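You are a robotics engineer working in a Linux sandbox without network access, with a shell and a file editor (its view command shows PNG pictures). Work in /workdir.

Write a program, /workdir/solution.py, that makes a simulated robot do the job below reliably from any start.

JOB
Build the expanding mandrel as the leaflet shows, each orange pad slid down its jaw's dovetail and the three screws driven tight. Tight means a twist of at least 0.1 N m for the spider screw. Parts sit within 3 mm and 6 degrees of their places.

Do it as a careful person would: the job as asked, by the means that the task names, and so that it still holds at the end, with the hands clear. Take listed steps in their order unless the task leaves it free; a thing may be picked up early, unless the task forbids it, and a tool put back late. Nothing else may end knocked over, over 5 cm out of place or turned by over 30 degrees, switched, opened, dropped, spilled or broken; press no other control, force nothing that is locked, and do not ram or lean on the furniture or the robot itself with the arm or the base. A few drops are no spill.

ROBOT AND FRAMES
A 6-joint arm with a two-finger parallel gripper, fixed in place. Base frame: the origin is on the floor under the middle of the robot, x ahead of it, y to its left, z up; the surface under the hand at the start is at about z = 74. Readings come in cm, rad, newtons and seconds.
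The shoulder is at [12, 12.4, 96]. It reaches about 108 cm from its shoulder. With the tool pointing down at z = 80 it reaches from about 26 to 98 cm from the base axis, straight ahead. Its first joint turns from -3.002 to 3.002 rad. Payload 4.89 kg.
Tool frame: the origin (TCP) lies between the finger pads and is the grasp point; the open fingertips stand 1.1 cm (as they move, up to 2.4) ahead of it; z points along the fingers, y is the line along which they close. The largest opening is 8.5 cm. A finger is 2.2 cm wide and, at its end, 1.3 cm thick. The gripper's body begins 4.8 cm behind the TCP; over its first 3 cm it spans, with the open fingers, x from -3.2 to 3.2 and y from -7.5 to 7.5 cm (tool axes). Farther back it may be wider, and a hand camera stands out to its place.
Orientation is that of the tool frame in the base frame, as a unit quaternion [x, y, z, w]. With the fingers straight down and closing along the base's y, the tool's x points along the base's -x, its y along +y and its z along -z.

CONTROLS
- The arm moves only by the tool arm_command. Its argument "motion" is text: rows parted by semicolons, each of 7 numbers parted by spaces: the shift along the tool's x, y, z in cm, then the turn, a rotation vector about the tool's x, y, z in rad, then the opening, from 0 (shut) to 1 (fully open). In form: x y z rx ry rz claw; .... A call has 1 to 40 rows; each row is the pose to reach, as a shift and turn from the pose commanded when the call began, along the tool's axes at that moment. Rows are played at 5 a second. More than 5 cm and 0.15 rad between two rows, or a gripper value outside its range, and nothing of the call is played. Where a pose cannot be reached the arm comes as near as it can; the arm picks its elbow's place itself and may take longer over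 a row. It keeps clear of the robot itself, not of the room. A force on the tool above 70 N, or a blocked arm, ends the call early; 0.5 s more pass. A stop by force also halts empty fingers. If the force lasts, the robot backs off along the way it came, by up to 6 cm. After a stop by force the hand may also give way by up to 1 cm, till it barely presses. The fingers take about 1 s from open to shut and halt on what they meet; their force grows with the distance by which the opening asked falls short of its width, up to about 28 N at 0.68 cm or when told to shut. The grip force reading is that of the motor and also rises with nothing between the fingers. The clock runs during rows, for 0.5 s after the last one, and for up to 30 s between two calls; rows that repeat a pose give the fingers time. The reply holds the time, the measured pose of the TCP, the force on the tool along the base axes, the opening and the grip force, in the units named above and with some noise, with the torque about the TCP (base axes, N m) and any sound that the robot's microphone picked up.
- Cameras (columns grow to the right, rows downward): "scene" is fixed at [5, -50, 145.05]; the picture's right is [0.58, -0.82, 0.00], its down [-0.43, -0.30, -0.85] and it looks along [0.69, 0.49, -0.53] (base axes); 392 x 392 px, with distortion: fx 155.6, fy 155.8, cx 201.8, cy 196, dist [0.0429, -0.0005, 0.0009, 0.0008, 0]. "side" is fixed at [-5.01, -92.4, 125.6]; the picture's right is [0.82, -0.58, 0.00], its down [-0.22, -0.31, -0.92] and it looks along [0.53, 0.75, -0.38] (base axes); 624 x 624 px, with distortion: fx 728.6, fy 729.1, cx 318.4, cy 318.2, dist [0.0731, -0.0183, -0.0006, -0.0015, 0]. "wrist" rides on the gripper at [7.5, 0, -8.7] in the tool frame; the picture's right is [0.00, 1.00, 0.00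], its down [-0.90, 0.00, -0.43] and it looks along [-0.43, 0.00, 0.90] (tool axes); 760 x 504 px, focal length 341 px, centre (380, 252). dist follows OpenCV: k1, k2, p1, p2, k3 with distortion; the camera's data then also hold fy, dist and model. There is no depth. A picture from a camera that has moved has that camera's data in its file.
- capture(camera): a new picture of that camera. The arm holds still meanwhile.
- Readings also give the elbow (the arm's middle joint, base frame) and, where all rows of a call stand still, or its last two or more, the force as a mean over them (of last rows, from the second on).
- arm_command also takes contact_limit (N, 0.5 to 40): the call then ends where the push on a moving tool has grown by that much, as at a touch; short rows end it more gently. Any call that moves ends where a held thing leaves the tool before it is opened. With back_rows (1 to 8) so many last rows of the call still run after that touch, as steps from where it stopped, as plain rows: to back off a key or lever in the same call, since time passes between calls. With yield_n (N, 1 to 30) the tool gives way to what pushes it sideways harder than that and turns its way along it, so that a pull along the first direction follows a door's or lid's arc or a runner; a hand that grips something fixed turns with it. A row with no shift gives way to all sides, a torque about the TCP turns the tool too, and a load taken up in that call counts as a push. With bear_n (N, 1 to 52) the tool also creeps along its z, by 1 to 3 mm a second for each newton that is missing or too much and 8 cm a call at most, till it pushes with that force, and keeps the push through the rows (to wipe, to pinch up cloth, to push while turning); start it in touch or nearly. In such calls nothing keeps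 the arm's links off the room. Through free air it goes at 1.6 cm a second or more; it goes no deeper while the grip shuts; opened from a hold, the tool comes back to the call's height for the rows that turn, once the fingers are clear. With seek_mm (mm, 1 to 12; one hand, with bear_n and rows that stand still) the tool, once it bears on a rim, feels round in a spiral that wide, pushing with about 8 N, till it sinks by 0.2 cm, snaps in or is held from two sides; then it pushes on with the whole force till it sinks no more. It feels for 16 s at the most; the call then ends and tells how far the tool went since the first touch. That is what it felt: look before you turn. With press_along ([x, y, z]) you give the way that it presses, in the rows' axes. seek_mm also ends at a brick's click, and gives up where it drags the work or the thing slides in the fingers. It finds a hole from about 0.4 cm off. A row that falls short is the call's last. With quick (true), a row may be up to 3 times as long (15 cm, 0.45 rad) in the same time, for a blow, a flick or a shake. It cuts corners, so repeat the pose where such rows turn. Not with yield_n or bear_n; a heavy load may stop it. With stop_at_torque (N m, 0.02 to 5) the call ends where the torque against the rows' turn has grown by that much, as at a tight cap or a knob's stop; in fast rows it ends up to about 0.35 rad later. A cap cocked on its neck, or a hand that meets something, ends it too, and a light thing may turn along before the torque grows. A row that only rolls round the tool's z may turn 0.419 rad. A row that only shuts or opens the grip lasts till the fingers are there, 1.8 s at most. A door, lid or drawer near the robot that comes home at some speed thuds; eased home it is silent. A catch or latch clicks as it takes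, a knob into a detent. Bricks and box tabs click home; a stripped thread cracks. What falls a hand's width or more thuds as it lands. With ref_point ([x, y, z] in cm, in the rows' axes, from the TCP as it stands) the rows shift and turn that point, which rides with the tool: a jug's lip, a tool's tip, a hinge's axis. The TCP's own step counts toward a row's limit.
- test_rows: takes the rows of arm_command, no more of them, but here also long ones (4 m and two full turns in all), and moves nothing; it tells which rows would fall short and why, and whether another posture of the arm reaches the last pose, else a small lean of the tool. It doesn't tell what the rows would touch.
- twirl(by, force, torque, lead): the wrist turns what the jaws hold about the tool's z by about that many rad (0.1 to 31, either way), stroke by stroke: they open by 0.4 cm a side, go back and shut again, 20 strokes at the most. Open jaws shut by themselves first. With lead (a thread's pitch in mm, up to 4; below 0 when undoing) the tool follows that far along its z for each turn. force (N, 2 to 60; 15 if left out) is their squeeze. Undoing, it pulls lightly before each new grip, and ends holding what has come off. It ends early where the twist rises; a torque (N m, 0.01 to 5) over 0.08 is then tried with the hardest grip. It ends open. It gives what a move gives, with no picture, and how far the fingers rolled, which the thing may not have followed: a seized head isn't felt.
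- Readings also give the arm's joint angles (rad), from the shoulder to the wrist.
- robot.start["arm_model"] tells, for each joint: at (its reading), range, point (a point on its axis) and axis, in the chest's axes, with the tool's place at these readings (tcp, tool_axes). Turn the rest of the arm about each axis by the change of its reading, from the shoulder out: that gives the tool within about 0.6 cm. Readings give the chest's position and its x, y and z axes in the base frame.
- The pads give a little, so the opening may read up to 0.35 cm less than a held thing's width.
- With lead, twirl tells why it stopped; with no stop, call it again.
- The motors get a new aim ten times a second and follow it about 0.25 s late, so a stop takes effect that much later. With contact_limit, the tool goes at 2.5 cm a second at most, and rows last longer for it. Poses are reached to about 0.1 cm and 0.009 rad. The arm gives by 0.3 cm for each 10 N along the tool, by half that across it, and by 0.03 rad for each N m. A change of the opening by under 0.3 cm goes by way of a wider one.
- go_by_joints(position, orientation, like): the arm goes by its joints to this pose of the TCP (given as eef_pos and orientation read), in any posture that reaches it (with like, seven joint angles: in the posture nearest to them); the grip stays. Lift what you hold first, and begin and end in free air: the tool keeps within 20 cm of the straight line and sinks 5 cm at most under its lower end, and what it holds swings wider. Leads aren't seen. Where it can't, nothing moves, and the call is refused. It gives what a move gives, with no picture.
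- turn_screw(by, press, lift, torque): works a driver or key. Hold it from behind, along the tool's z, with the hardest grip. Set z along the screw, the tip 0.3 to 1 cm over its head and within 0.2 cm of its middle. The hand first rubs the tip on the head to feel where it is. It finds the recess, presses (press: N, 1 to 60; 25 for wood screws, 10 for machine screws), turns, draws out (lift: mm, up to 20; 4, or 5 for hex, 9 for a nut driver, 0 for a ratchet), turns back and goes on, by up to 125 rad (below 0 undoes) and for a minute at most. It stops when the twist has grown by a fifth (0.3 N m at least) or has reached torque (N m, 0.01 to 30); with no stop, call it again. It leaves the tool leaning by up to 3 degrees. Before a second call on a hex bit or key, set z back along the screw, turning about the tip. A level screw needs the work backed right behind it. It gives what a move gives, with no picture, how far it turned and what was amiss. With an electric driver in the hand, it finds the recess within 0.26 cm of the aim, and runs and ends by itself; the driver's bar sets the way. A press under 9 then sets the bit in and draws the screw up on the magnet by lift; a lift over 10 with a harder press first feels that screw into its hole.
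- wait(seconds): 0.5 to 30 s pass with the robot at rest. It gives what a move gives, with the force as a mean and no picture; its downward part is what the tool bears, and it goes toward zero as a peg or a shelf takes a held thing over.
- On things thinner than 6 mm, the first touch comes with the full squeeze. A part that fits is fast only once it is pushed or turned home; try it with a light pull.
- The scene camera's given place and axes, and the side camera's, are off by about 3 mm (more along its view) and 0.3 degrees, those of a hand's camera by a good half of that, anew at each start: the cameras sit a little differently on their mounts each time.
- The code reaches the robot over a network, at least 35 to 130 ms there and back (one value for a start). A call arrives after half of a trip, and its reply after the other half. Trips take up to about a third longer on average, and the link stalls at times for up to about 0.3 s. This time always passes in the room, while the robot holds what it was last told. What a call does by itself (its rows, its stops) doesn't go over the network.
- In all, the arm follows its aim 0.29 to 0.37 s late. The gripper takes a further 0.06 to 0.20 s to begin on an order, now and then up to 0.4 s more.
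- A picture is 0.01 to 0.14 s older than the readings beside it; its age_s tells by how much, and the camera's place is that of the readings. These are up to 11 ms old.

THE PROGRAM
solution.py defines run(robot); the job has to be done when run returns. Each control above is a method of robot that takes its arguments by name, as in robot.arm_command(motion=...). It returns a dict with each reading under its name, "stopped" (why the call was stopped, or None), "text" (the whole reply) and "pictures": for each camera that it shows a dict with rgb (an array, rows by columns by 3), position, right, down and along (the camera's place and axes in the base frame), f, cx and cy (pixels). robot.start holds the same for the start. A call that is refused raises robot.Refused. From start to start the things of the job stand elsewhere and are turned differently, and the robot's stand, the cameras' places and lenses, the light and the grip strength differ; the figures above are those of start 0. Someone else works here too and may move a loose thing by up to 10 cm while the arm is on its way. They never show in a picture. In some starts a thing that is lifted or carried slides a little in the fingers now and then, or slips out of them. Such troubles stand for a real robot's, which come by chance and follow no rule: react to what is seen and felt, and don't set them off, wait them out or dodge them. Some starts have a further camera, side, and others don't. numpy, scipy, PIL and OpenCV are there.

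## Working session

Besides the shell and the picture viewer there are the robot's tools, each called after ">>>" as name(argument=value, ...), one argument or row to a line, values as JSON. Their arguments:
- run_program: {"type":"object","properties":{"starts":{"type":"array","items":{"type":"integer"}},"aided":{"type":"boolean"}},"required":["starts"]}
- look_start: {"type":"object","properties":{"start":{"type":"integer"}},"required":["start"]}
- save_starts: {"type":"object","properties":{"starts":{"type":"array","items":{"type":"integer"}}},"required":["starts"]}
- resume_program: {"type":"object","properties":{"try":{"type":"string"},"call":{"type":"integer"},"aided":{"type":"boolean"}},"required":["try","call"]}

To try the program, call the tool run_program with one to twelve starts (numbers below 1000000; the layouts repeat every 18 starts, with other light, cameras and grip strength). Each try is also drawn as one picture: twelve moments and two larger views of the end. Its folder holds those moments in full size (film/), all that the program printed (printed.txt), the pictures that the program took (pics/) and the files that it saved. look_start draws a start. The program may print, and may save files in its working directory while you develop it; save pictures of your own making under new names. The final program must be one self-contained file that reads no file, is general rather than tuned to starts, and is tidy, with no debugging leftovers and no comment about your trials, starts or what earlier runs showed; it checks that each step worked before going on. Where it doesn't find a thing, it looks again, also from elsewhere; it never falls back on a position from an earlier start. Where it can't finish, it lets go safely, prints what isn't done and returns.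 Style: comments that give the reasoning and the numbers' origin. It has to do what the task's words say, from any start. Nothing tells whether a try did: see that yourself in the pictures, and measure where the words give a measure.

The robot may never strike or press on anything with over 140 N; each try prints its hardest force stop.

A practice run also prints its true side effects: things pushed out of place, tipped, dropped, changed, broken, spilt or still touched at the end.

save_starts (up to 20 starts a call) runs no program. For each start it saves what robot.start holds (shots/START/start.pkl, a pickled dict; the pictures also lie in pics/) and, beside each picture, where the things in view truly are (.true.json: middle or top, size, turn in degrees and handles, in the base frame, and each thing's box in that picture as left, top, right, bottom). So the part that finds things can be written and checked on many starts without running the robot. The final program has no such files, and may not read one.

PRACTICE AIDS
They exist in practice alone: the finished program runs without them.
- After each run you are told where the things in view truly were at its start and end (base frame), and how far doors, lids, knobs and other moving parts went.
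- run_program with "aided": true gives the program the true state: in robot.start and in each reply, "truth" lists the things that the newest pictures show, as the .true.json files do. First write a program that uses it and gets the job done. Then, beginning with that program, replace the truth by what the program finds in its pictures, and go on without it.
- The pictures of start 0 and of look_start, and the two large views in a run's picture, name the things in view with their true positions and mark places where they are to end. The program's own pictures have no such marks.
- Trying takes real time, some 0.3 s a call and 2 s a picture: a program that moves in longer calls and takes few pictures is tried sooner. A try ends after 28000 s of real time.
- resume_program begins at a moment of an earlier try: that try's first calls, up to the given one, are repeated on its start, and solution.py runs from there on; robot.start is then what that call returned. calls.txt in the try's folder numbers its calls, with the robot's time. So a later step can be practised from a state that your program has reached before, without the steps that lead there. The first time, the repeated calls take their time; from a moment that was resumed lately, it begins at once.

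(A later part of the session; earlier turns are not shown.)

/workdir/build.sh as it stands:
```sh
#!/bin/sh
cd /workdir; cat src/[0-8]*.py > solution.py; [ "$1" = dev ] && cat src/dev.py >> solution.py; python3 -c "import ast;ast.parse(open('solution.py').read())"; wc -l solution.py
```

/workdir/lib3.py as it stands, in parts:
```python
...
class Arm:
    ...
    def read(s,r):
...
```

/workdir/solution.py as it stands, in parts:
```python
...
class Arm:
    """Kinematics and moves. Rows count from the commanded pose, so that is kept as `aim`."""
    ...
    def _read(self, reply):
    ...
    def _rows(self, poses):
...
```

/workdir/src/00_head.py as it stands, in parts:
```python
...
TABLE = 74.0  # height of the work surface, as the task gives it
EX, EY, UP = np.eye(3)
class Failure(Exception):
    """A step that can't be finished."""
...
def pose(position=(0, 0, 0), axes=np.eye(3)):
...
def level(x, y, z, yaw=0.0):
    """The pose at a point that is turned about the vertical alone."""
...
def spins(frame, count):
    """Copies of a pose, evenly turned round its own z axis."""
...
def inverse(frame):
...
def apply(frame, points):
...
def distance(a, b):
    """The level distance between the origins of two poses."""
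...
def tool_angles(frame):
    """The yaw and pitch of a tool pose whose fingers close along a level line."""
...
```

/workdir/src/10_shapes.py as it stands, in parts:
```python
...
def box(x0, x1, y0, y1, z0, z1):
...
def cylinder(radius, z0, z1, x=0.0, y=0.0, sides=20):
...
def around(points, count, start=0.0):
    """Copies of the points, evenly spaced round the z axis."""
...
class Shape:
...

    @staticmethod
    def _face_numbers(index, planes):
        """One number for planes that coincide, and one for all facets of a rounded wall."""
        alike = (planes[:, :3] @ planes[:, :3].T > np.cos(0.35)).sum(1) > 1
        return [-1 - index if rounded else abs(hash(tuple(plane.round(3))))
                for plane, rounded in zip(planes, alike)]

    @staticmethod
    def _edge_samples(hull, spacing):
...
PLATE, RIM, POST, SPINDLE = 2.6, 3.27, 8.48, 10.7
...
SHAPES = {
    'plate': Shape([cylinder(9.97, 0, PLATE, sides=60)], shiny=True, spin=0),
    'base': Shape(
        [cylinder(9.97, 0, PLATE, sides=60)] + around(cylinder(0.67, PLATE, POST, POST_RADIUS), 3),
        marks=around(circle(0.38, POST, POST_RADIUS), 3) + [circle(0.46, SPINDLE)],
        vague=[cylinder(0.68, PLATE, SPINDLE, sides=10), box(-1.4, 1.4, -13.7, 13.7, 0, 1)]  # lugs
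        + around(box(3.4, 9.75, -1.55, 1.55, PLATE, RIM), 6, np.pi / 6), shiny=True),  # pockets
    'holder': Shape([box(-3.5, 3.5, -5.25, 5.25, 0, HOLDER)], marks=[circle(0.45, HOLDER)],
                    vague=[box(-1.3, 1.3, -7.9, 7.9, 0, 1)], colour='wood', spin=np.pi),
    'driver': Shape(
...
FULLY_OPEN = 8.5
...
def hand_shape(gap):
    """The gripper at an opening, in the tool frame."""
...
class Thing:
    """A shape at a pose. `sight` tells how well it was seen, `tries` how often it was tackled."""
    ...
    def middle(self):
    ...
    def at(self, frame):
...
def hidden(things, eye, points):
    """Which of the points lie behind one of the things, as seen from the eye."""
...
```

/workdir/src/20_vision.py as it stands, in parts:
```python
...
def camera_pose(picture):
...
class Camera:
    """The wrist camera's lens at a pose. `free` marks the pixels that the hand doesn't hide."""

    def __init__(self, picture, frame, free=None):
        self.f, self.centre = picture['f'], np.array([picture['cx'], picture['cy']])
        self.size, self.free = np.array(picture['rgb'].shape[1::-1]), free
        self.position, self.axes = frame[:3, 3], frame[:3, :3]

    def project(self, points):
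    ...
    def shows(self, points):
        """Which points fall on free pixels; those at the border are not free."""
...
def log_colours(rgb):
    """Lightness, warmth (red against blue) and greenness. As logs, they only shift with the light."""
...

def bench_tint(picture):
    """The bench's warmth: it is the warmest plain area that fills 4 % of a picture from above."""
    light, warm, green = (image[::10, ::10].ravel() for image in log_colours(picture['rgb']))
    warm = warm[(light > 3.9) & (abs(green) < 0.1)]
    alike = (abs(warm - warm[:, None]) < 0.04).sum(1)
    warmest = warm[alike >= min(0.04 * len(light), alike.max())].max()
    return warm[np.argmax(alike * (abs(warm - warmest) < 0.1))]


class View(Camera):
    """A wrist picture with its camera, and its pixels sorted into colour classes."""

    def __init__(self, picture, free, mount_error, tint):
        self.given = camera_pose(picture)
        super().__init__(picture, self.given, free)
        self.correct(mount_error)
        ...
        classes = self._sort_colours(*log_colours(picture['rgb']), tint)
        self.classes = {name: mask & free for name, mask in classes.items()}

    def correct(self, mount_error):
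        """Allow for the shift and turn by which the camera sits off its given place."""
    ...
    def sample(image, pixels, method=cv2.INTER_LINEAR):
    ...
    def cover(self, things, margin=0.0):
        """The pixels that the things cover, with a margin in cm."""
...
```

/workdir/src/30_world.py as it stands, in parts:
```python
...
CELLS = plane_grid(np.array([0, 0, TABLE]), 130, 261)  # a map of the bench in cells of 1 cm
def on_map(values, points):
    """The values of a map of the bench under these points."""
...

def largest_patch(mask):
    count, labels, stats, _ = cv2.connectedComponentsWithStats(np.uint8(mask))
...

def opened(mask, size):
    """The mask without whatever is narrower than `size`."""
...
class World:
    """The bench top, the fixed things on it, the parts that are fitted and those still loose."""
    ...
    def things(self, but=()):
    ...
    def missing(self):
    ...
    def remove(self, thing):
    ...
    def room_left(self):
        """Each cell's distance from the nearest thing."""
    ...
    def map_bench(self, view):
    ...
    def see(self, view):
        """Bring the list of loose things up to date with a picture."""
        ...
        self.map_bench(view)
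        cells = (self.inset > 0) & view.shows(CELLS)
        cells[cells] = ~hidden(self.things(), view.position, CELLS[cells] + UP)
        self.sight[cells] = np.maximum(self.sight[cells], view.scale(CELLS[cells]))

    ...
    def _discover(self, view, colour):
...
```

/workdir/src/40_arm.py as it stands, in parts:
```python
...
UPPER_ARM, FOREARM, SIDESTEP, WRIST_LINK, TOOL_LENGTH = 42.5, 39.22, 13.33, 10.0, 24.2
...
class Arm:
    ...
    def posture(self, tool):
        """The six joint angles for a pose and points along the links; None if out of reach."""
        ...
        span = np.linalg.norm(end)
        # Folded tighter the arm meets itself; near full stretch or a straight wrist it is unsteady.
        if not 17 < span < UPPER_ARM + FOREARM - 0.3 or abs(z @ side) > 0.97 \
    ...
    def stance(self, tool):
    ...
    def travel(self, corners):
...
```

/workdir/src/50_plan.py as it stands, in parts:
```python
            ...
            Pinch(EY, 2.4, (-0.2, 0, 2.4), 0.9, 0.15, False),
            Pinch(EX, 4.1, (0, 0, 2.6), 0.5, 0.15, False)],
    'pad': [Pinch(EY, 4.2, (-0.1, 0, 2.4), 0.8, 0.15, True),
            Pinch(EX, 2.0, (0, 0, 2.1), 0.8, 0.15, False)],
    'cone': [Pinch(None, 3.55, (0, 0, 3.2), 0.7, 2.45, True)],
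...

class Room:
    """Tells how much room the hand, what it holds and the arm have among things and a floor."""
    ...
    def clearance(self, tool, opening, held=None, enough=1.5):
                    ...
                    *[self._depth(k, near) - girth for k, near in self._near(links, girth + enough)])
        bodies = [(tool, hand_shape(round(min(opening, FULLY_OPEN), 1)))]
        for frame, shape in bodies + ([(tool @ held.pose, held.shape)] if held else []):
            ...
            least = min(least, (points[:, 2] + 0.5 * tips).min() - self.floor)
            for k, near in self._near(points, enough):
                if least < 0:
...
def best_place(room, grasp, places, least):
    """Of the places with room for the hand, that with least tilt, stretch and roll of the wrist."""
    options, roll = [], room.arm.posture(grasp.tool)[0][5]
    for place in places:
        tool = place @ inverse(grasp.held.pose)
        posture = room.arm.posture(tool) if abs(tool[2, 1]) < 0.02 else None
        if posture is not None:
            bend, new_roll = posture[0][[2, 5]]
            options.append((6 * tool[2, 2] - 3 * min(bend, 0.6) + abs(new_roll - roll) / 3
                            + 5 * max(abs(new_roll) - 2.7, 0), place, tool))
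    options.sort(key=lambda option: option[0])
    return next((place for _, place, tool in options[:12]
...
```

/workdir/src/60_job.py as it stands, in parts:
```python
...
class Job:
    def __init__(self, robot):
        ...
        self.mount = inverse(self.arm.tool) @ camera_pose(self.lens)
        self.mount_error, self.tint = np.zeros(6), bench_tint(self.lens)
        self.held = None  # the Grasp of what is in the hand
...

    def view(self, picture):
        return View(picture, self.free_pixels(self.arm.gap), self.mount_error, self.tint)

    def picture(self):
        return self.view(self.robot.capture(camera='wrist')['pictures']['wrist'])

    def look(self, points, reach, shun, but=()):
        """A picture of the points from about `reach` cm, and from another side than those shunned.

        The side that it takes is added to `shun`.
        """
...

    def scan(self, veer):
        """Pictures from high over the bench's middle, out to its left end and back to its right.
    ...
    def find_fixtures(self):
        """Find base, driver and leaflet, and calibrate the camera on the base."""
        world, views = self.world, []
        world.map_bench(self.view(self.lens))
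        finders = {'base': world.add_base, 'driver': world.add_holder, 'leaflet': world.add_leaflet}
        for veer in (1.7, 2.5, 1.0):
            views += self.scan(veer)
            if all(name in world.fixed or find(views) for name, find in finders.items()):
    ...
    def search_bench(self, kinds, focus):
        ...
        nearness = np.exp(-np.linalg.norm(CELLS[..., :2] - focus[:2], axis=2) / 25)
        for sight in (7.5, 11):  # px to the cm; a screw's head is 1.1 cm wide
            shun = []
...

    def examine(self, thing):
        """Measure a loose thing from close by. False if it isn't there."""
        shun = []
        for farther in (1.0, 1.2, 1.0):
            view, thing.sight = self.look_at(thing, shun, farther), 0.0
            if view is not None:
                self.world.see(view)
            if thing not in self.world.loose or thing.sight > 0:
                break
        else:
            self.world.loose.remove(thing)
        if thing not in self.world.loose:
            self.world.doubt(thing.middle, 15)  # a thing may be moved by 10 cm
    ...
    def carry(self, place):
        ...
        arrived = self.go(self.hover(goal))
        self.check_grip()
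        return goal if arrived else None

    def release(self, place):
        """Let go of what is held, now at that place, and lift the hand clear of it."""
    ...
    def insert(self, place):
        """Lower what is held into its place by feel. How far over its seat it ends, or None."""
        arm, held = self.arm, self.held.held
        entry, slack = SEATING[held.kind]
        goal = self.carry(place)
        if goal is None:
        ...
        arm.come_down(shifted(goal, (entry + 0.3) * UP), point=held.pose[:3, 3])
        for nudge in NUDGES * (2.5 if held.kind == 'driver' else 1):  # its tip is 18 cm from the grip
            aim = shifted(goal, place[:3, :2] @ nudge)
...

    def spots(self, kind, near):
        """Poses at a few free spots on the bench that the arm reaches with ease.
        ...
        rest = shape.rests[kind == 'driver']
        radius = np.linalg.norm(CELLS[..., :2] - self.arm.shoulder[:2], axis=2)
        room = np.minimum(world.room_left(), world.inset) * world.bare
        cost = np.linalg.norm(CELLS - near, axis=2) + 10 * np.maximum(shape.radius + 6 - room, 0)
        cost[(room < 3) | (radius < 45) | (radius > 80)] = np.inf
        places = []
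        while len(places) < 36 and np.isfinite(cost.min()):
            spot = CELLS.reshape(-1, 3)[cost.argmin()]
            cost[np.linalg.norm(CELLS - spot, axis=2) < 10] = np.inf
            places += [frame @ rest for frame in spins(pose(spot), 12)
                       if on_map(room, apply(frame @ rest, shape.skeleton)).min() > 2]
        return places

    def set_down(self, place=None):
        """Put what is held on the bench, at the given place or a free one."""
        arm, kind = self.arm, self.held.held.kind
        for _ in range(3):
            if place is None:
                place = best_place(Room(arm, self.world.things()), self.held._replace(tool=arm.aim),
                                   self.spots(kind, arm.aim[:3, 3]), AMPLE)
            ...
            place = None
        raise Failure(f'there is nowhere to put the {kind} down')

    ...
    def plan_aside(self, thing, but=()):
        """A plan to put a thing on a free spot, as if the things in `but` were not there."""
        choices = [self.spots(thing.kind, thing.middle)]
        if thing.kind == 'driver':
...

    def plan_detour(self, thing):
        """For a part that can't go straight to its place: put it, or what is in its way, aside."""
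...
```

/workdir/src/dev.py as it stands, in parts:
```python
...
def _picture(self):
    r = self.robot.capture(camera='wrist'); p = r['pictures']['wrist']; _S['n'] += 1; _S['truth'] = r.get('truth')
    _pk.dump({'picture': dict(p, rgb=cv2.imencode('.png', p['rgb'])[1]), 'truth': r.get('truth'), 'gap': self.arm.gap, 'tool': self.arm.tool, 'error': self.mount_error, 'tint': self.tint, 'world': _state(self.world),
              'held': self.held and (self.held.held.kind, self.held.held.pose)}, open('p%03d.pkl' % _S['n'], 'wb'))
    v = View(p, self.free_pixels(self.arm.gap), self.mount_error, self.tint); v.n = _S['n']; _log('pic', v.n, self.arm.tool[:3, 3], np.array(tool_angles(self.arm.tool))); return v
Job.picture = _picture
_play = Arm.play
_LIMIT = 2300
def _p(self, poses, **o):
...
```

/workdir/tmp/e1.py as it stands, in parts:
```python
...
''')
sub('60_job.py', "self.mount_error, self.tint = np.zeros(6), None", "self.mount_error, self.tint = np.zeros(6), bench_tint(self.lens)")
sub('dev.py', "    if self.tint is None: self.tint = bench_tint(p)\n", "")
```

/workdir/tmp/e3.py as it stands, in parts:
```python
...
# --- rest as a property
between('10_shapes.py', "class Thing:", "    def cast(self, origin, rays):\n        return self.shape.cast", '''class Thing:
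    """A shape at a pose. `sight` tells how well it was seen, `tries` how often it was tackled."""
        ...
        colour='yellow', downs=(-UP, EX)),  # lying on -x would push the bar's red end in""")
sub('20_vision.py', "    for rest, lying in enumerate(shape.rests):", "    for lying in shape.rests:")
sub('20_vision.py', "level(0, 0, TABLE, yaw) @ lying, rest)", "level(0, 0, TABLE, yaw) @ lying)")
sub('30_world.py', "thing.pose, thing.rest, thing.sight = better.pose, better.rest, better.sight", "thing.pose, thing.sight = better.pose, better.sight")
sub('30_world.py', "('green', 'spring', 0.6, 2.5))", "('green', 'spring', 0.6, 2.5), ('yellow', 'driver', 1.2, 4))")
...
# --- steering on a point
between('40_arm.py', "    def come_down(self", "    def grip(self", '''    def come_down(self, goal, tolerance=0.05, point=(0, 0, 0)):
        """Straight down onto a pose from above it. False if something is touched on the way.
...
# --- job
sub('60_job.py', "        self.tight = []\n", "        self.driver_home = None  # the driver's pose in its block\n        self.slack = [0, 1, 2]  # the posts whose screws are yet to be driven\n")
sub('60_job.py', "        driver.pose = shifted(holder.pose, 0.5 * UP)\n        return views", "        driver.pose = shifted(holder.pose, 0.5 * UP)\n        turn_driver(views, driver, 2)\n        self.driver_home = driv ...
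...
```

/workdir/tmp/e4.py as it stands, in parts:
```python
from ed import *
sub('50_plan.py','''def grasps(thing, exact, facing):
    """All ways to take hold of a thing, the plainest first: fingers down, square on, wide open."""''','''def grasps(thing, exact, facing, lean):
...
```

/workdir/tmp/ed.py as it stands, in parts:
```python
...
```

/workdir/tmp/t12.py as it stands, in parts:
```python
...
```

View /workdir/tmp/a.png

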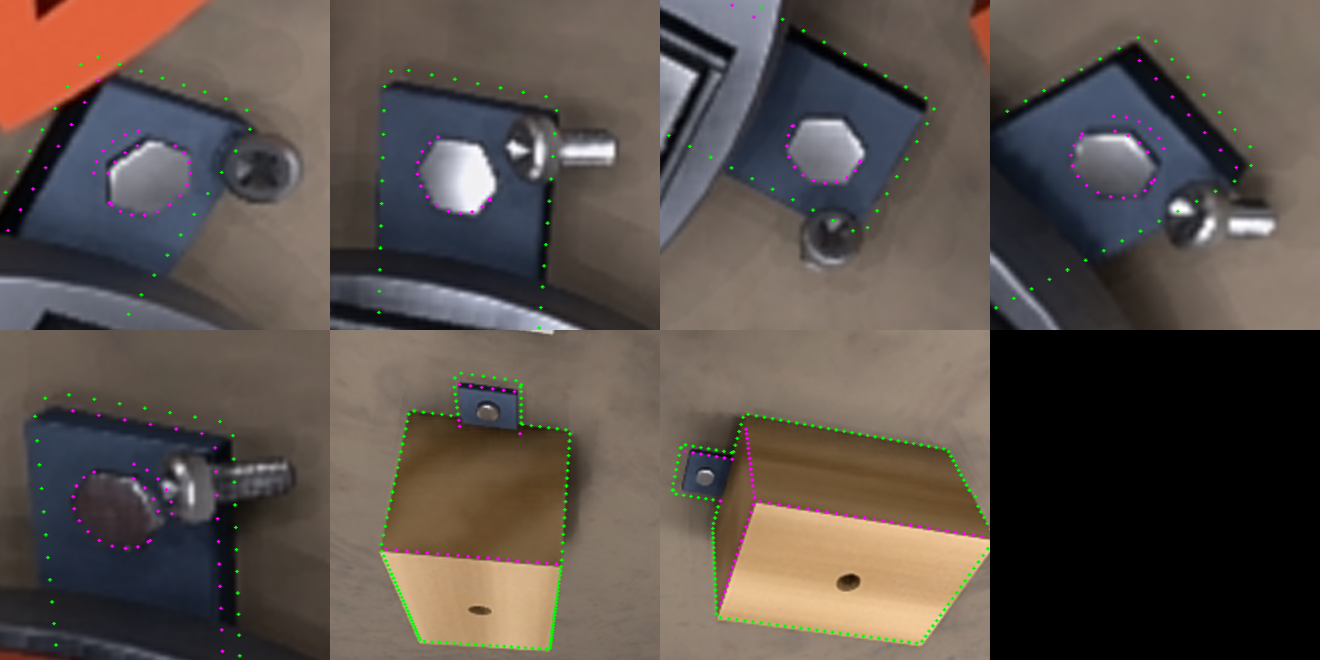

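```bash
cd /workdir/tmp; cat > e5.py <<'EOF'
from ed import *
sub('10_shapes.py','''        vague=[cylinder(0.68, PLATE, SPINDLE, sides=10), box(-1.4, 1.4, -13.7, 13.7, 0, 1)]  # lugs
        + around(box(3.4, 9.75, -1.55, 1.55, PLATE, RIM), 6, np.pi / 6), shiny=True),  # pockets
''','''        vague=[cylinder(0.68, PLATE, SPINDLE, sides=10),
               box(-1.35, 1.35, -12.45, 12.45, 0, 0.6), box(-0.65, 0.65, -11.9, 11.9, 0, 1)]  # lugs
        + around(box(3.4, 9.75, -1.55, 1.55, PLATE, RIM), 6, np.pi / 6), shiny=True),  # pockets
''')
sub('10_shapes.py','box(-1.3, 1.3, -7.9, 7.9, 0, 1)','box(-1.3, 1.3, -7.7, 7.7, 0, 0.8)')
between('20_vision.py','def bench_tint(picture):','class View(Camera):','')
sub('20_vision.py','''    def __init__(self, picture, frame, free=None):
        self.f, self.centre = picture['f'], np.array([picture['cx'], picture['cy']])
        self.size, self.free = np.array(picture['rgb'].shape[1::-1]), free
''','''    def __init__(self, picture, frame, free=None):
        self.f, self.centre = picture['f'], np.array([picture['cx'], picture['cy']])
        self.size = np.array(picture['rgb'].shape[1::-1])
        self.free = np.pad(np.ones(self.size[::-1] - 2, bool), 1) if free is None else free
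''')
sub('20_vision.py','"""The wrist camera\'s lens at a pose.','"""A camera\'s lens at a pose.')
sub('20_vision.py','"""A wrist picture with its camera,','"""A picture with its camera,')
sub('20_vision.py','''    def __init__(self, picture, free, mount_error, tint):
''','''    def __init__(self, picture, tint, free=None, mount_error=np.zeros(6)):
''')
sub('20_vision.py','{name: mask & free for','{name: mask & self.free for')
sub('30_world.py','''def largest_patch(mask):''','''def bench_tint(picture):
    """The bench's warmth: of the plain areas of 500 cm2 within reach, it is the warmest."""
    camera, cells = Camera(picture, camera_pose(picture)), CELLS[::3, ::3]
    cells = cells[camera.shows(cells) & (abs(np.hypot(*cells[..., :2].T) - 70) < 35)]
    light, warm, green = (View.sample(image, camera.project(cells))
                          for image in log_colours(picture['rgb']))
    warm = warm[(light > 3.7) & (abs(green) < 0.1)]
    if not len(warm):
        raise Failure('the bench is not to be seen')
    area = 9 * (abs(warm - warm[:, None]) < 0.04).sum(1)
    warmest = warm[area >= min(500, area.max())].max()
    return warm[np.argmax(area * (abs(warm - warmest) < 0.1))]


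def largest_patch(mask):''')
sub('30_world.py','''        cells = (self.inset > 0) & view.shows(CELLS)
        cells[cells] = ~hidden(self.things(), view.position, CELLS[cells] + UP)
''','''        # A cell counts as seen if a small part on it would stand out against the bare bench.
        covered = view.sample(view.cover(self.things(), 0.4), view.project(CELLS + 1.5 * UP))
        cells = (self.inset > 0) & view.shows(CELLS) & (covered == 0)
''')
sub('40_arm.py','''        if not 17 < span < UPPER_ARM + FOREARM - 0.3 or abs(z @ side) > 0.97 \\
''','''        if not 17 < span < UPPER_ARM + FOREARM - 0.3 or abs(z @ side) > 0.97 or abs(swing) > 2.3 \\
''')
sub('40_arm.py','# Folded tighter the arm meets itself; near','# Folded tighter or swung farther it meets itself; near')
sub('60_job.py',"self.mount_error, self.tint = np.zeros(6), bench_tint(self.lens)","self.mount_error, self.tint = np.zeros(6), None")
between('60_job.py','    def view(self, picture):','    def look(self, points','''    def picture(self):
        picture = self.robot.capture(camera='wrist')['pictures']['wrist']
        if self.tint is None:
            self.tint = bench_tint(picture)
        return View(picture, self.tint, self.free_pixels(self.arm.gap), self.mount_error)

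''')
between('60_job.py','    def scan(self, veer):','        finders = {','''    def scan(self, veer, bearing):
        """Pictures from high over the bench at a bearing, out to its left end and back to its right.

        The camera looks ahead, so the arm goes only where it has seen the bench go on.
        """
        arm, world, views = self.arm, self.world, []
        height, radii = TABLE + 44, np.arange(30, 121, 5.0)  # well over the driver and the leaflet
        arm.rise(height - arm.aim[2, 3])
        for side in (1, -1):
            for bearing in bearing + side * 0.45 * np.arange(7):
                line = np.array([arm.tool_at(bearing, r, TABLE, 0, 0)[:3, 3] for r in radii])
                bench = radii[on_map(world.inset, line) > 0]
                radius = np.clip(np.median(np.r_[bench, 66]), 48, 74)
                tool = arm.tool_at(bearing, radius, height, bearing - side * veer, -0.1)
                if views and (len(bench) < 5 or bench.min() > 80 or arm.posture(tool) is None):
                    bearing -= side * 0.45
                    break
                arm.travel([tool])
                views.append(self.picture())
                world.map_bench(views[-1])
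        return views

    def bench_bearing(self):
        """Where the bench's middle lies, roughly, as the fixed camera shows it."""
        scene, sketch = self.robot.start['pictures']['scene'], World()
        sketch.map_bench(View(scene, bench_tint(scene)))
        cells = CELLS[sketch.inset > 0]
        return self.arm.stance(pose(cells.mean(0)) if len(cells) else self.arm.aim)[0]

    def find_fixtures(self):
        """Find base, driver and leaflet, and calibrate the camera on the base."""
        world, views, bearing = self.world, [], self.bench_bearing()
''')
sub('60_job.py','views += self.scan(veer)','views += self.scan(veer, bearing)')
between('60_job.py','        for sight in (7.5, 11):','    def examine(self','''        for sight, width in ((7.5, 2), (11, 1)):  # px to the cm, and the narrowest strip that counts
            shun = []
            for _ in range(30):
                if not set(kinds) & set(world.missing()):
                    return
                unseen = within & (world.inset > 1) & (world.sight < sight) & (world.room_left() > 0.8)
                worth = cv2.GaussianBlur(np.float32(opened(unseen, width)), (0, 0), 7) * nearness * unseen
                if worth.max() < 1e-3:
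                    break
                away = np.linalg.norm(CELLS - CELLS.reshape(-1, 3)[worth.argmax()], axis=2)
                points = CELLS[unseen & (away < 140 / sight)] + UP
                view = self.look(points[::len(points) // 150 + 1], 0.72 * self.lens['f'] / sight, shun)
                if view is not None:
                    world.see(view)
                if view is None or len(shun) > 1 or world.sight[away == 0] >= sight:
                    world.sight[away < 3], shun = np.maximum(world.sight[away < 3], sight), []

''')
sub('60_job.py','for nudge in NUDGES * (2.5','for count, nudge in enumerate(NUDGES * (2.5')
sub('60_job.py',"if held.kind == 'driver' else 1):  # its tip is 18 cm from the grip","if held.kind == 'driver' else 1)):  # its tip is 18 cm from the grip")
sub('60_job.py','''            self.check_grip()
            if arm.tool[2, 3] - goal[2, 3] < slack:
''','''            self.check_grip()
            # A jaw that stays short under the rim's top, nudged every way, has slid in the fingers.
            if arm.tool[2, 3] - goal[2, 3] < (0.54 if held.kind == 'jaw' and count > 3 else slack):
''')
between('60_job.py','    def spots(self, kind, near):','        radius = np.linalg.norm(CELLS','''    def spots(self, kind, rest, near):
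        """Poses, in one way of lying, at a few free spots that the arm reaches with ease."""
        world, shape = self.world, SHAPES[kind]
''')
sub('60_job.py','''            places += [frame @ rest for frame in spins(pose(spot), 12)
                       if on_map(room, apply(frame @ rest, shape.skeleton)).min() > 2]
''','''            places += [place for place in (frame @ shape.rests[rest] for frame in spins(pose(spot), 12))
                       if on_map(room, apply(place, shape.skeleton)).min() > 2]
''')
sub('60_job.py','(radius < 45) | (radius > 80)','(radius < 50) | (radius > 80)')
between('60_job.py','''            if place is None:
                place = best_place(''','            if place is None:\n                break','''            for rest in self.ways_to_lie(held.at(arm.aim @ held.pose)):
                if place is None:
                    place = best_place(Room(arm, self.world.things()), self.held._replace(tool=arm.aim),
                                       self.spots(held.kind, rest, arm.aim[:3, 3]), AMPLE)
''')
sub('60_job.py',"arm, kind = self.arm, self.held.held.kind\n        for _ in range(3):\n            for rest","arm, held = self.arm, self.held.held\n        for _ in range(3):\n            for rest")
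sub('60_job.py',"nowhere to put the {kind} down","nowhere to put the {held.kind} down")
sub('60_job.py','''    def spots(self, kind, rest, near):''','''    @staticmethod
    def ways_to_lie(thing):
        """How to put a thing down, best first: upright, or half of the way there, or as it is."""
        if thing.kind == 'driver':
            return [1]  # it can't stand on its bit
        return dict.fromkeys([0, 3, 4, 1, 2, thing.rest] if thing.pose[2, 2] < -0.7 else [0, thing.rest])

    def spots(self, kind, rest, near):''')
between('60_job.py','        choices = [self.spots(thing.kind, thing.middle)]','    def plan_detour','''        is_driver, things = thing.kind == 'driver', self.world.things(but)
        drawn = [[self.drawn_driver()]] * is_driver
        plans = (plan_move(self.arm, things, thing, [self.spots(thing.kind, rest, thing.middle)] + drawn,
                           is_driver, AMPLE) for rest in self.ways_to_lie(thing))
        return next(filter(None, plans), None)

''')
sub('50_plan.py','''abs(new_roll - roll) / 3
                            + 5 * max''','''abs(new_roll - roll) / 3
                            + distance(tool, grasp.tool) / 15 + 5 * max''')
sub('50_plan.py','that with least tilt, stretch and roll of the wrist.','that with least tilt, stretch, roll and way.')
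between('dev.py',"    r = self.robot.capture(camera='wrist')","    _pk.dump(","""    r = self.robot.capture(camera='wrist'); p = r['pictures']['wrist']; _S['n'] += 1; _S['truth'] = r.get('truth')
    if self.tint is None: self.tint = bench_tint(p); _log('tint', self.tint)
""")
sub('dev.py','View(p, self.free_pixels(self.arm.gap), self.mount_error, self.tint)','View(p, self.tint, self.free_pixels(self.arm.gap), self.mount_error)')
EOF
python3 e5.py; cd ..; ./build.sh dev; cat tmp/t1.py | head -40
```

```text
1965 solution.py
import sys,time,glob; sys.path.insert(0,'/workdir/tmp')
from u import L,sheet,pic
import pickle
src=''.join(open(f).read() for f in sorted(glob.glob('/workdir/src/[0-8]*.py'))); t0=time.time(); exec(compile(src,'sol','exec'))
np.set_printoptions(suppress=True,precision=3,linewidth=200)
H0=np.array([-.048,.157,.33,.0035,-.001,.0015])
MOUNT=pose((7.5,0,-8.75),np.column_stack([(0,1,0),(-.9028,0,-.4301),(-.4301,0,.9028)]))
_F={}
def mkview(p,err=np.zeros(6),gap=8.5,tint=None):
    if gap not in _F: _F[gap]=Camera(p,MOUNT).unhidden(Thing('hand',pose(),shape=hand_shape(gap)))
    return View(p,_F[gap],err,bench_tint(p) if tint is None else tint)
def draw(v,things,X=None,half=None,size=400,others=(),mask=False):
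    rgb=v.rgb.copy()
    if mask: rgb[~v.free]=rgb[~v.free]*.7+(0,0,70)
    if X is None: s=1; o=np.zeros(2); im=np.ascontiguousarray(rgb.clip(0,255).astype('u1'))
    else:
        u=v.project(np.array(X,float)); half*=v.scale(np.array(X,float)); s=size/(2*half); o=u-half
        im=cv2.warpAffine(rgb,np.array([[s,0,(.5-o[0])*s-.5],[0,s,(.5-o[1])*s-.5]]),(size,size),flags=cv2.INTER_CUBIC).clip(0,255).astype('u1')
    for t in things:
        P,n,sure=seen_edges(v,t,others)
        for q,k in zip((v.project(P)-o)*s-.5,sure): cv2.circle(im,(int(q[0]*16),int(q[1]*16)),18 if s>1 else 9,(0,255,0) if k else (255,0,255),-1,cv2.LINE_AA,4)
        if X is None and len(P) and t.kind in ('screw','strip','cone'): cv2.putText(im,t.kind+str(t.rest),tuple(int(a) for a in v.project(t.middle)+8),0,.4,(255,255,0))
    return im
def yawof(t): return np.degrees(np.arctan2(t.pose[1,0],t.pose[0,0]))
def kindof(n): return [k for k in ('screw','jaw','pad','spider','cone','spring') if k in n][0]
def compare(w,T):
    out=[]; used=[]; E=[]
    for t in T:
        k=kindof(t['name']); c=np.array(t['centre'][:2]); C=[x for x in w.loose if x.kind==k]
        m=min(C,key=lambda x:np.linalg.norm(x.pose[:2,3]-c),default=None); d=np.linalg.norm(m.pose[:2,3]-c) if m else 99
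        if d>2.5: out.append(f'MISS {k} {c}'); continue
        used.append(m)
        dy=abs(np.degrees(wrap(np.radians(yawof(m)-t['yaw'])))) if k in('jaw','pad') else 0
        if k!='spider': E.append((d,dy))
        if k!='spider' and (d>.35 or dy>5) or (m.rest>0)!=(t['tilt']>20): out.append(f'BAD {k} {c} d{d:.2f} y{dy:.0f} rest{m.rest} tilt{t["tilt"]}')
    out+=[f'extra {x.kind} {x.pose[:2,3].round(1)} r{x.rest} s{x.sight:.0f}' for x in w.loose if x not in used and x.kind!='strip']
    return np.median(E,0).round(2),out
def P(run,n,err=None):
    d=pickle.load(open(glob.glob(f'/workdir/runs/{run}/p{n:03d}.pkl')[0],'rb')); p=d['picture']; p['rgb']=cv2.imdecode(p['rgb'],1)
    v=mkview(p,d['error'] if err is None else err,round(min(d["gap"],8.5),1),d.get("tint")); v.d=d; return v
```

```bash
cd /workdir/tmp; python3 - <<'EOF'
from ed import *
sub('60_job.py','self.ways_to_lie(held.at(arm.aim @ held.pose))','self.ways_to_lie(held.at(self.held.tool @ held.pose))')
EOF
sed -i 's/return View(p,_F\[gap\],err,bench_tint(p) if tint is None else tint)/return View(p,bench_tint(p) if tint is None else tint,_F[gap],err)/' t1.py
cat > t31.py <<'EOF'
exec(open('t12.py').read())
import os
out=[]
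for n in sorted(int(x) for x in os.listdir('/workdir/shots')):
    class R: start=pickle.load(open(f'/workdir/shots/{n}/start.pkl','rb'))
    j=Job(R); out.append((n%18,n,round(float(j.bench_bearing()),2),round(float(bench_tint(R.start['pictures']['scene'])),2)))
print(sorted(out))
for r in sorted(glob.glob('/workdir/runs/02[58]_*')):
    v=P(r.split('/')[-1],1); print('%.2f/%.2f'%(v.d['tint'],bench_tint(v.d['picture'])),end=' ')
print()
for n in (9,12,15,17,18,20,21,55,56,58,59,85,96,111,119):
    v=P('028_start14',n); w=Wd(P('028_start14',22 if n<22 else n)); v.correct(P('028_start14',22).d['error']); w._discover(v,'grey'); print(n,[(t.pose[:2,3].round(1),t.rest) for t in w.loose if t.kind=='screw' and abs(t.middle[0]-17)<4],end='; ')
EOF
python3 t31.py
```

```text
[(0, 0, -0.28, 0.43), (1, 1, 0.47, 0.31), (1, 37, 0.46, 0.37), (1, 55, 0.6, 0.4), (1, 73, 0.58, 0.34), (2, 2, 0.59, 0.3), (2, 38, 0.75, 0.29), (2, 56, 0.59, 0.06), (2, 74, 0.59, 0.51), (3, 3, 0.67, 0.28), (3, 39, 0.56, 0.14), (3, 57, 0.72, 0.31), (4, 4, 2.37, 0.2), (5, 5, 0.63, 0.3), (6, 6, 0.63, 0.37), (6, 42, 0.6, 0.31), (6, 60, 0.64, 0.25), (7, 7, 0.59, 0.32), (8, 8, 0.93, 0.37), (9, 9, 0.51, 0.3), (10, 10, -0.46, 0.26), (11, 11, 0.94, 0.35), (12, 12, 0.42, 0.16), (13, 13, 1.41, 0.24), (13, 49, 1.41, 0.29), (13, 67, 1.38, 0.26), (13, 85, 1.21, 0.28), (14, 14, 1.3, 0.2), (14, 32, 1.28, 0.31), (14, 50, 1.3, 0.21), (14, 68, 1.35, 0.28), (14, 86, 1.3, 0.36), (14, 104, 1.36, 0.44), (15, 15, 0.54, 0.27), (15, 51, 0.54, 0.21), (15, 69, 0.54, 0.28), (16, 16, 0.88, 0.25), (17, 17, 0.35, 0.25)]
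0.32/0.33 0.33/0.33 0.35/0.35 0.28/0.27 0.25/0.26 0.33/0.33 0.31/0.30 0.43/0.43 0.36/0.37 0.37/0.36 0.27/0.27 0.16/0.15 0.33/0.33 0.20/0.20 0.41/0.41 0.41/0.39 -0.06/0.26 0.43/0.43 
9 []; 12 [(array([17.6, 71.6]), np.int64(0))]; 15 []; 17 [(array([17.3, 71.2]), np.int64(0))]; 18 [(array([17.8, 76.7]), np.int64(1)), (array([17.1, 70.9]), np.int64(1))]; 20 []; 21 []; 55 [(array([17.3, 71.2]), np.int64(0))]; 56 [(array([17.3, 71.1]), np.int64(0))]; 58 [(array([18.7, 71.8]), np.int64(1))]; 59 [(array([18.9, 72.1]), np.int64(1))]; 85 []; 96 []; 111 [(array([17.2, 72.4]), np.int64(1))]; 119 [(array([17. , 70.8]), np.int64(1))]; 
```

```bash
cd /workdir/tmp; cat > t32.py <<'EOF'
exec(open('t12.py').read())
v=P('028_start10',pics('028_start10',480,500)[-1]); j=J(v); w=j.world; j.driver_home=w.fixed['driver'].pose; j.examine=lambda t:True
t=[x for x in w.loose if x.kind=='jaw'][0]
def show(p): return p and (p.thing.kind,round(float(p.grasp.cost),2),np.round(tool_angles(p.grasp.tool),2),p.places[0][:2,3].round(),int(p.thing.at(p.places[0]).rest),round(tool_angles(p.places[0]@inverse(p.grasp.held.pose))[1],2))
a=time.time(); p=j.plan_detour(t); print(show(p),'%.1fs'%(time.time()-a))
for kind,rests in (('jaw',(1,3,4,5)),('pad',(1,2,3)),('spring',(1,))):
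  for rest in rests:
    res=[]; a=time.time()
    for yaw in np.arange(0,6.28,.8):
        x=Thing(kind,level(58,-70,TABLE,yaw)@SHAPES[kind].rests[rest]); w.loose.append(x); p=j.plan_aside(x); w.loose.remove(x)
        res.append(p and '%d:%.1f/%.1f'%(x.at(p.places[0]).rest,tool_angles(p.grasp.tool)[1],tool_angles(p.places[0]@inverse(p.grasp.held.pose))[1]))
    print(kind,rest,res,'%.0fs'%(time.time()-a))
EOF
python3 t32.py
```

```text
Still running in the background as job /tmp/bash_jobs.1000/c2dc3a379731 (pid 7624).
```

```bash
sleep 60; cat /tmp/bash_jobs.1000/c2dc3a379731/stdout /tmp/bash_jobs.1000/c2dc3a379731/stderr; top -bn1 | head -12 | tail -6
```

```text
  PID USER      PR  NI    VIRT    RES    SHR S  %CPU  %MEM     TIME+ COMMAND
 7627 agent     20   0  595148 135224  53400 R 103.3   3.3  10:55.87 python3.13
    1 root      10 -10   68080  13136   9636 S   0.0   0.3   2:34.48 process_a+
    2 root      20   0       0      0      0 S   0.0   0.0   0:00.00 kthreadd
    3 root      20   0       0      0      0 S   0.0   0.0   0:00.00 pool_work+
    4 root       0 -20       0      0      0 I   0.0   0.0   0:00.00 kworker/R+
```

```bash
kill -- -$(cat /tmp/bash_jobs.1000/c2dc3a379731/pid); cd /workdir/tmp; cat > e6.py <<'EOF'
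from ed import *
between('50_plan.py','    options, roll = [], room.arm.posture','        if posture is not None:','''    options, roll = [], room.arm.posture(grasp.tool)[0][5]
    tools = [place @ inverse(grasp.held.pose) for place in places]
    # The places differ only by level shifts and turns, so one tells the hand's tilt and height.
    if not tools or abs(tools[0][2, 1]) > 0.02 or tools[0][2, 2] > 0.05 or over_floor(
            tools[0], hand_shape(round(release_gap(grasp), 1)), TABLE) < least:
        return None
    for place, tool in zip(places, tools):
        posture = room.arm.posture(tool)
''')
between('50_plan.py','''        bodies = [(tool, hand_shape''','''            for k, near in self._near(points, enough):''','''        hand = hand_shape(round(min(opening, FULLY_OPEN), 1))
        least = min(least, over_floor(tool, hand, self.floor))
        for frame, shape in [(tool, hand)] + ([(tool @ held.pose, held.shape)] if held else []):
            points = apply(frame, shape.skeleton)
            if shape is not hand:
                least = min(least, points[:, 2].min() - self.floor)
''')
sub('50_plan.py','''class Room:''','''def over_floor(tool, hand, floor):
    """The hand's room over a floor; the fingertips are meant to come down to it, so they get more."""
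    return (apply(tool, hand.corners)[:, 2] + 0.5 * (hand.corners[:, 2] > 0.4)).min() - floor


class Room:''')
between('30_world.py','def bench_tint(picture):','def largest_patch','''def find_bench(picture):
    """The bench's warmth and middle: it is the warmest plain area of 500 cm2 within reach."""
    camera, cells = Camera(picture, camera_pose(picture)), CELLS[::3, ::3]
    cells = cells[camera.shows(cells) & (abs(np.hypot(cells[..., 0], cells[..., 1]) - 70) < 35)]
    light, warm, green = (View.sample(image, camera.project(cells))
                          for image in log_colours(picture['rgb']))
    cells, warm = (values[(light > 3.7) & (abs(green) < 0.1)] for values in (cells, warm))
    if not len(warm):
        raise Failure('the bench is not to be seen')
    area = 9 * (abs(warm - warm[:, None]) < 0.04).sum(1)
    warmest = warm[area >= min(500, area.max())].max()
    tint = warm[np.argmax(area * (abs(warm - warmest) < 0.1))]
    return tint, np.median(cells[abs(warm - tint) < 0.05], axis=0)


''')
between('60_job.py','    def bench_bearing(self):','    def find_fixtures','')
sub('60_job.py','''        world, views, bearing = self.world, [], self.bench_bearing()
''','''        world, views = self.world, []
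        bearing = self.arm.stance(pose(find_bench(self.robot.start['pictures']['scene'])[1]))[0]
''')
sub('60_job.py','self.tint = bench_tint(picture)','self.tint = find_bench(picture)[0]')
sub('dev.py','self.tint = bench_tint(p)','self.tint = find_bench(p)[0]')
between('60_job.py','    def examine(self, thing):','        else:\n            self.world.loose.remove(thing)','''    def examine(self, thing):
        """Measure a loose thing from close by. False if it isn't there."""
        shun = []
        for farther in (1.0, 1.2, 1.0, 1.2):
            view, before, thing.sight = self.look_at(thing, shun, farther), thing.middle, 0.0
            if view is not None:
                self.world.see(view)
            # A part that is half hidden can seem to lie; that is believed if two sides agree.
            agreed = len(shun) > 1 and np.linalg.norm(thing.middle - before) < 0.5
            if thing not in self.world.loose or thing.sight > 0 and (agreed or not thing.rest):
                break
''')
EOF
python3 e6.py; sed -i 's/bench_tint(p) if/find_bench(p)[0] if/' t1.py; cat > t31.py <<'EOF'
exec(open('t12.py').read())
import os
out=[]
for n in sorted(int(x) for x in os.listdir('/workdir/shots')):
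    class R: start=pickle.load(open(f'/workdir/shots/{n}/start.pkl','rb'))
    j=Job(R); t,m=find_bench(R.start['pictures']['scene']); out.append((n%18,round(float(j.arm.stance(pose(m))[0]),2)))
print(sorted(out))
EOF
python3 t31.py; timeout 400 python3 -u t32.py
```

```text
[(0, -0.44), (1, 0.63), (1, 0.63), (1, 0.66), (1, 0.69), (2, 0.73), (2, 0.76), (2, 0.76), (2, 0.76), (3, 0.7), (3, 0.73), (3, 0.76), (4, 0.56), (5, 0.73), (6, 0.67), (6, 0.7), (6, 0.7), (7, 0.64), (8, 0.7), (9, 0.7), (10, -0.39), (11, 0.73), (12, 0.61), (13, 1.26), (13, 1.54), (13, 1.58), (13, 1.58), (14, 1.51), (14, 1.51), (14, 1.54), (14, 1.54), (14, 1.54), (14, 1.58), (15, 0.7), (15, 0.73), (15, 0.73), (16, 0.6), (17, 0.57)]
None 11.5s
jaw 1 ['1:0.0/-0.0', '0:0.8/-0.8', '0:0.8/-0.8', '0:0.6/-1.0', '1:0.0/-0.0', '1:0.0/0.0', '0:0.4/-1.2', '0:0.6/-1.0'] 16s
jaw 3 ['0:0.8/-1.0', '0:0.6/-1.2', '3:0.0/0.0', '3:0.0/-0.0', '3:0.0/0.0', '3:0.0/-0.0', '0:0.8/-1.0', '0:0.8/-1.0'] 78s
jaw 4 ['0:0.6/-1.2', '0:0.4/-1.4', '4:0.0/0.0', '0:0.8/-1.0', '0:0.8/-1.0', '0:0.8/-1.0', '4:0.0/0.0', '4:0.0/-0.0'] 83s
```

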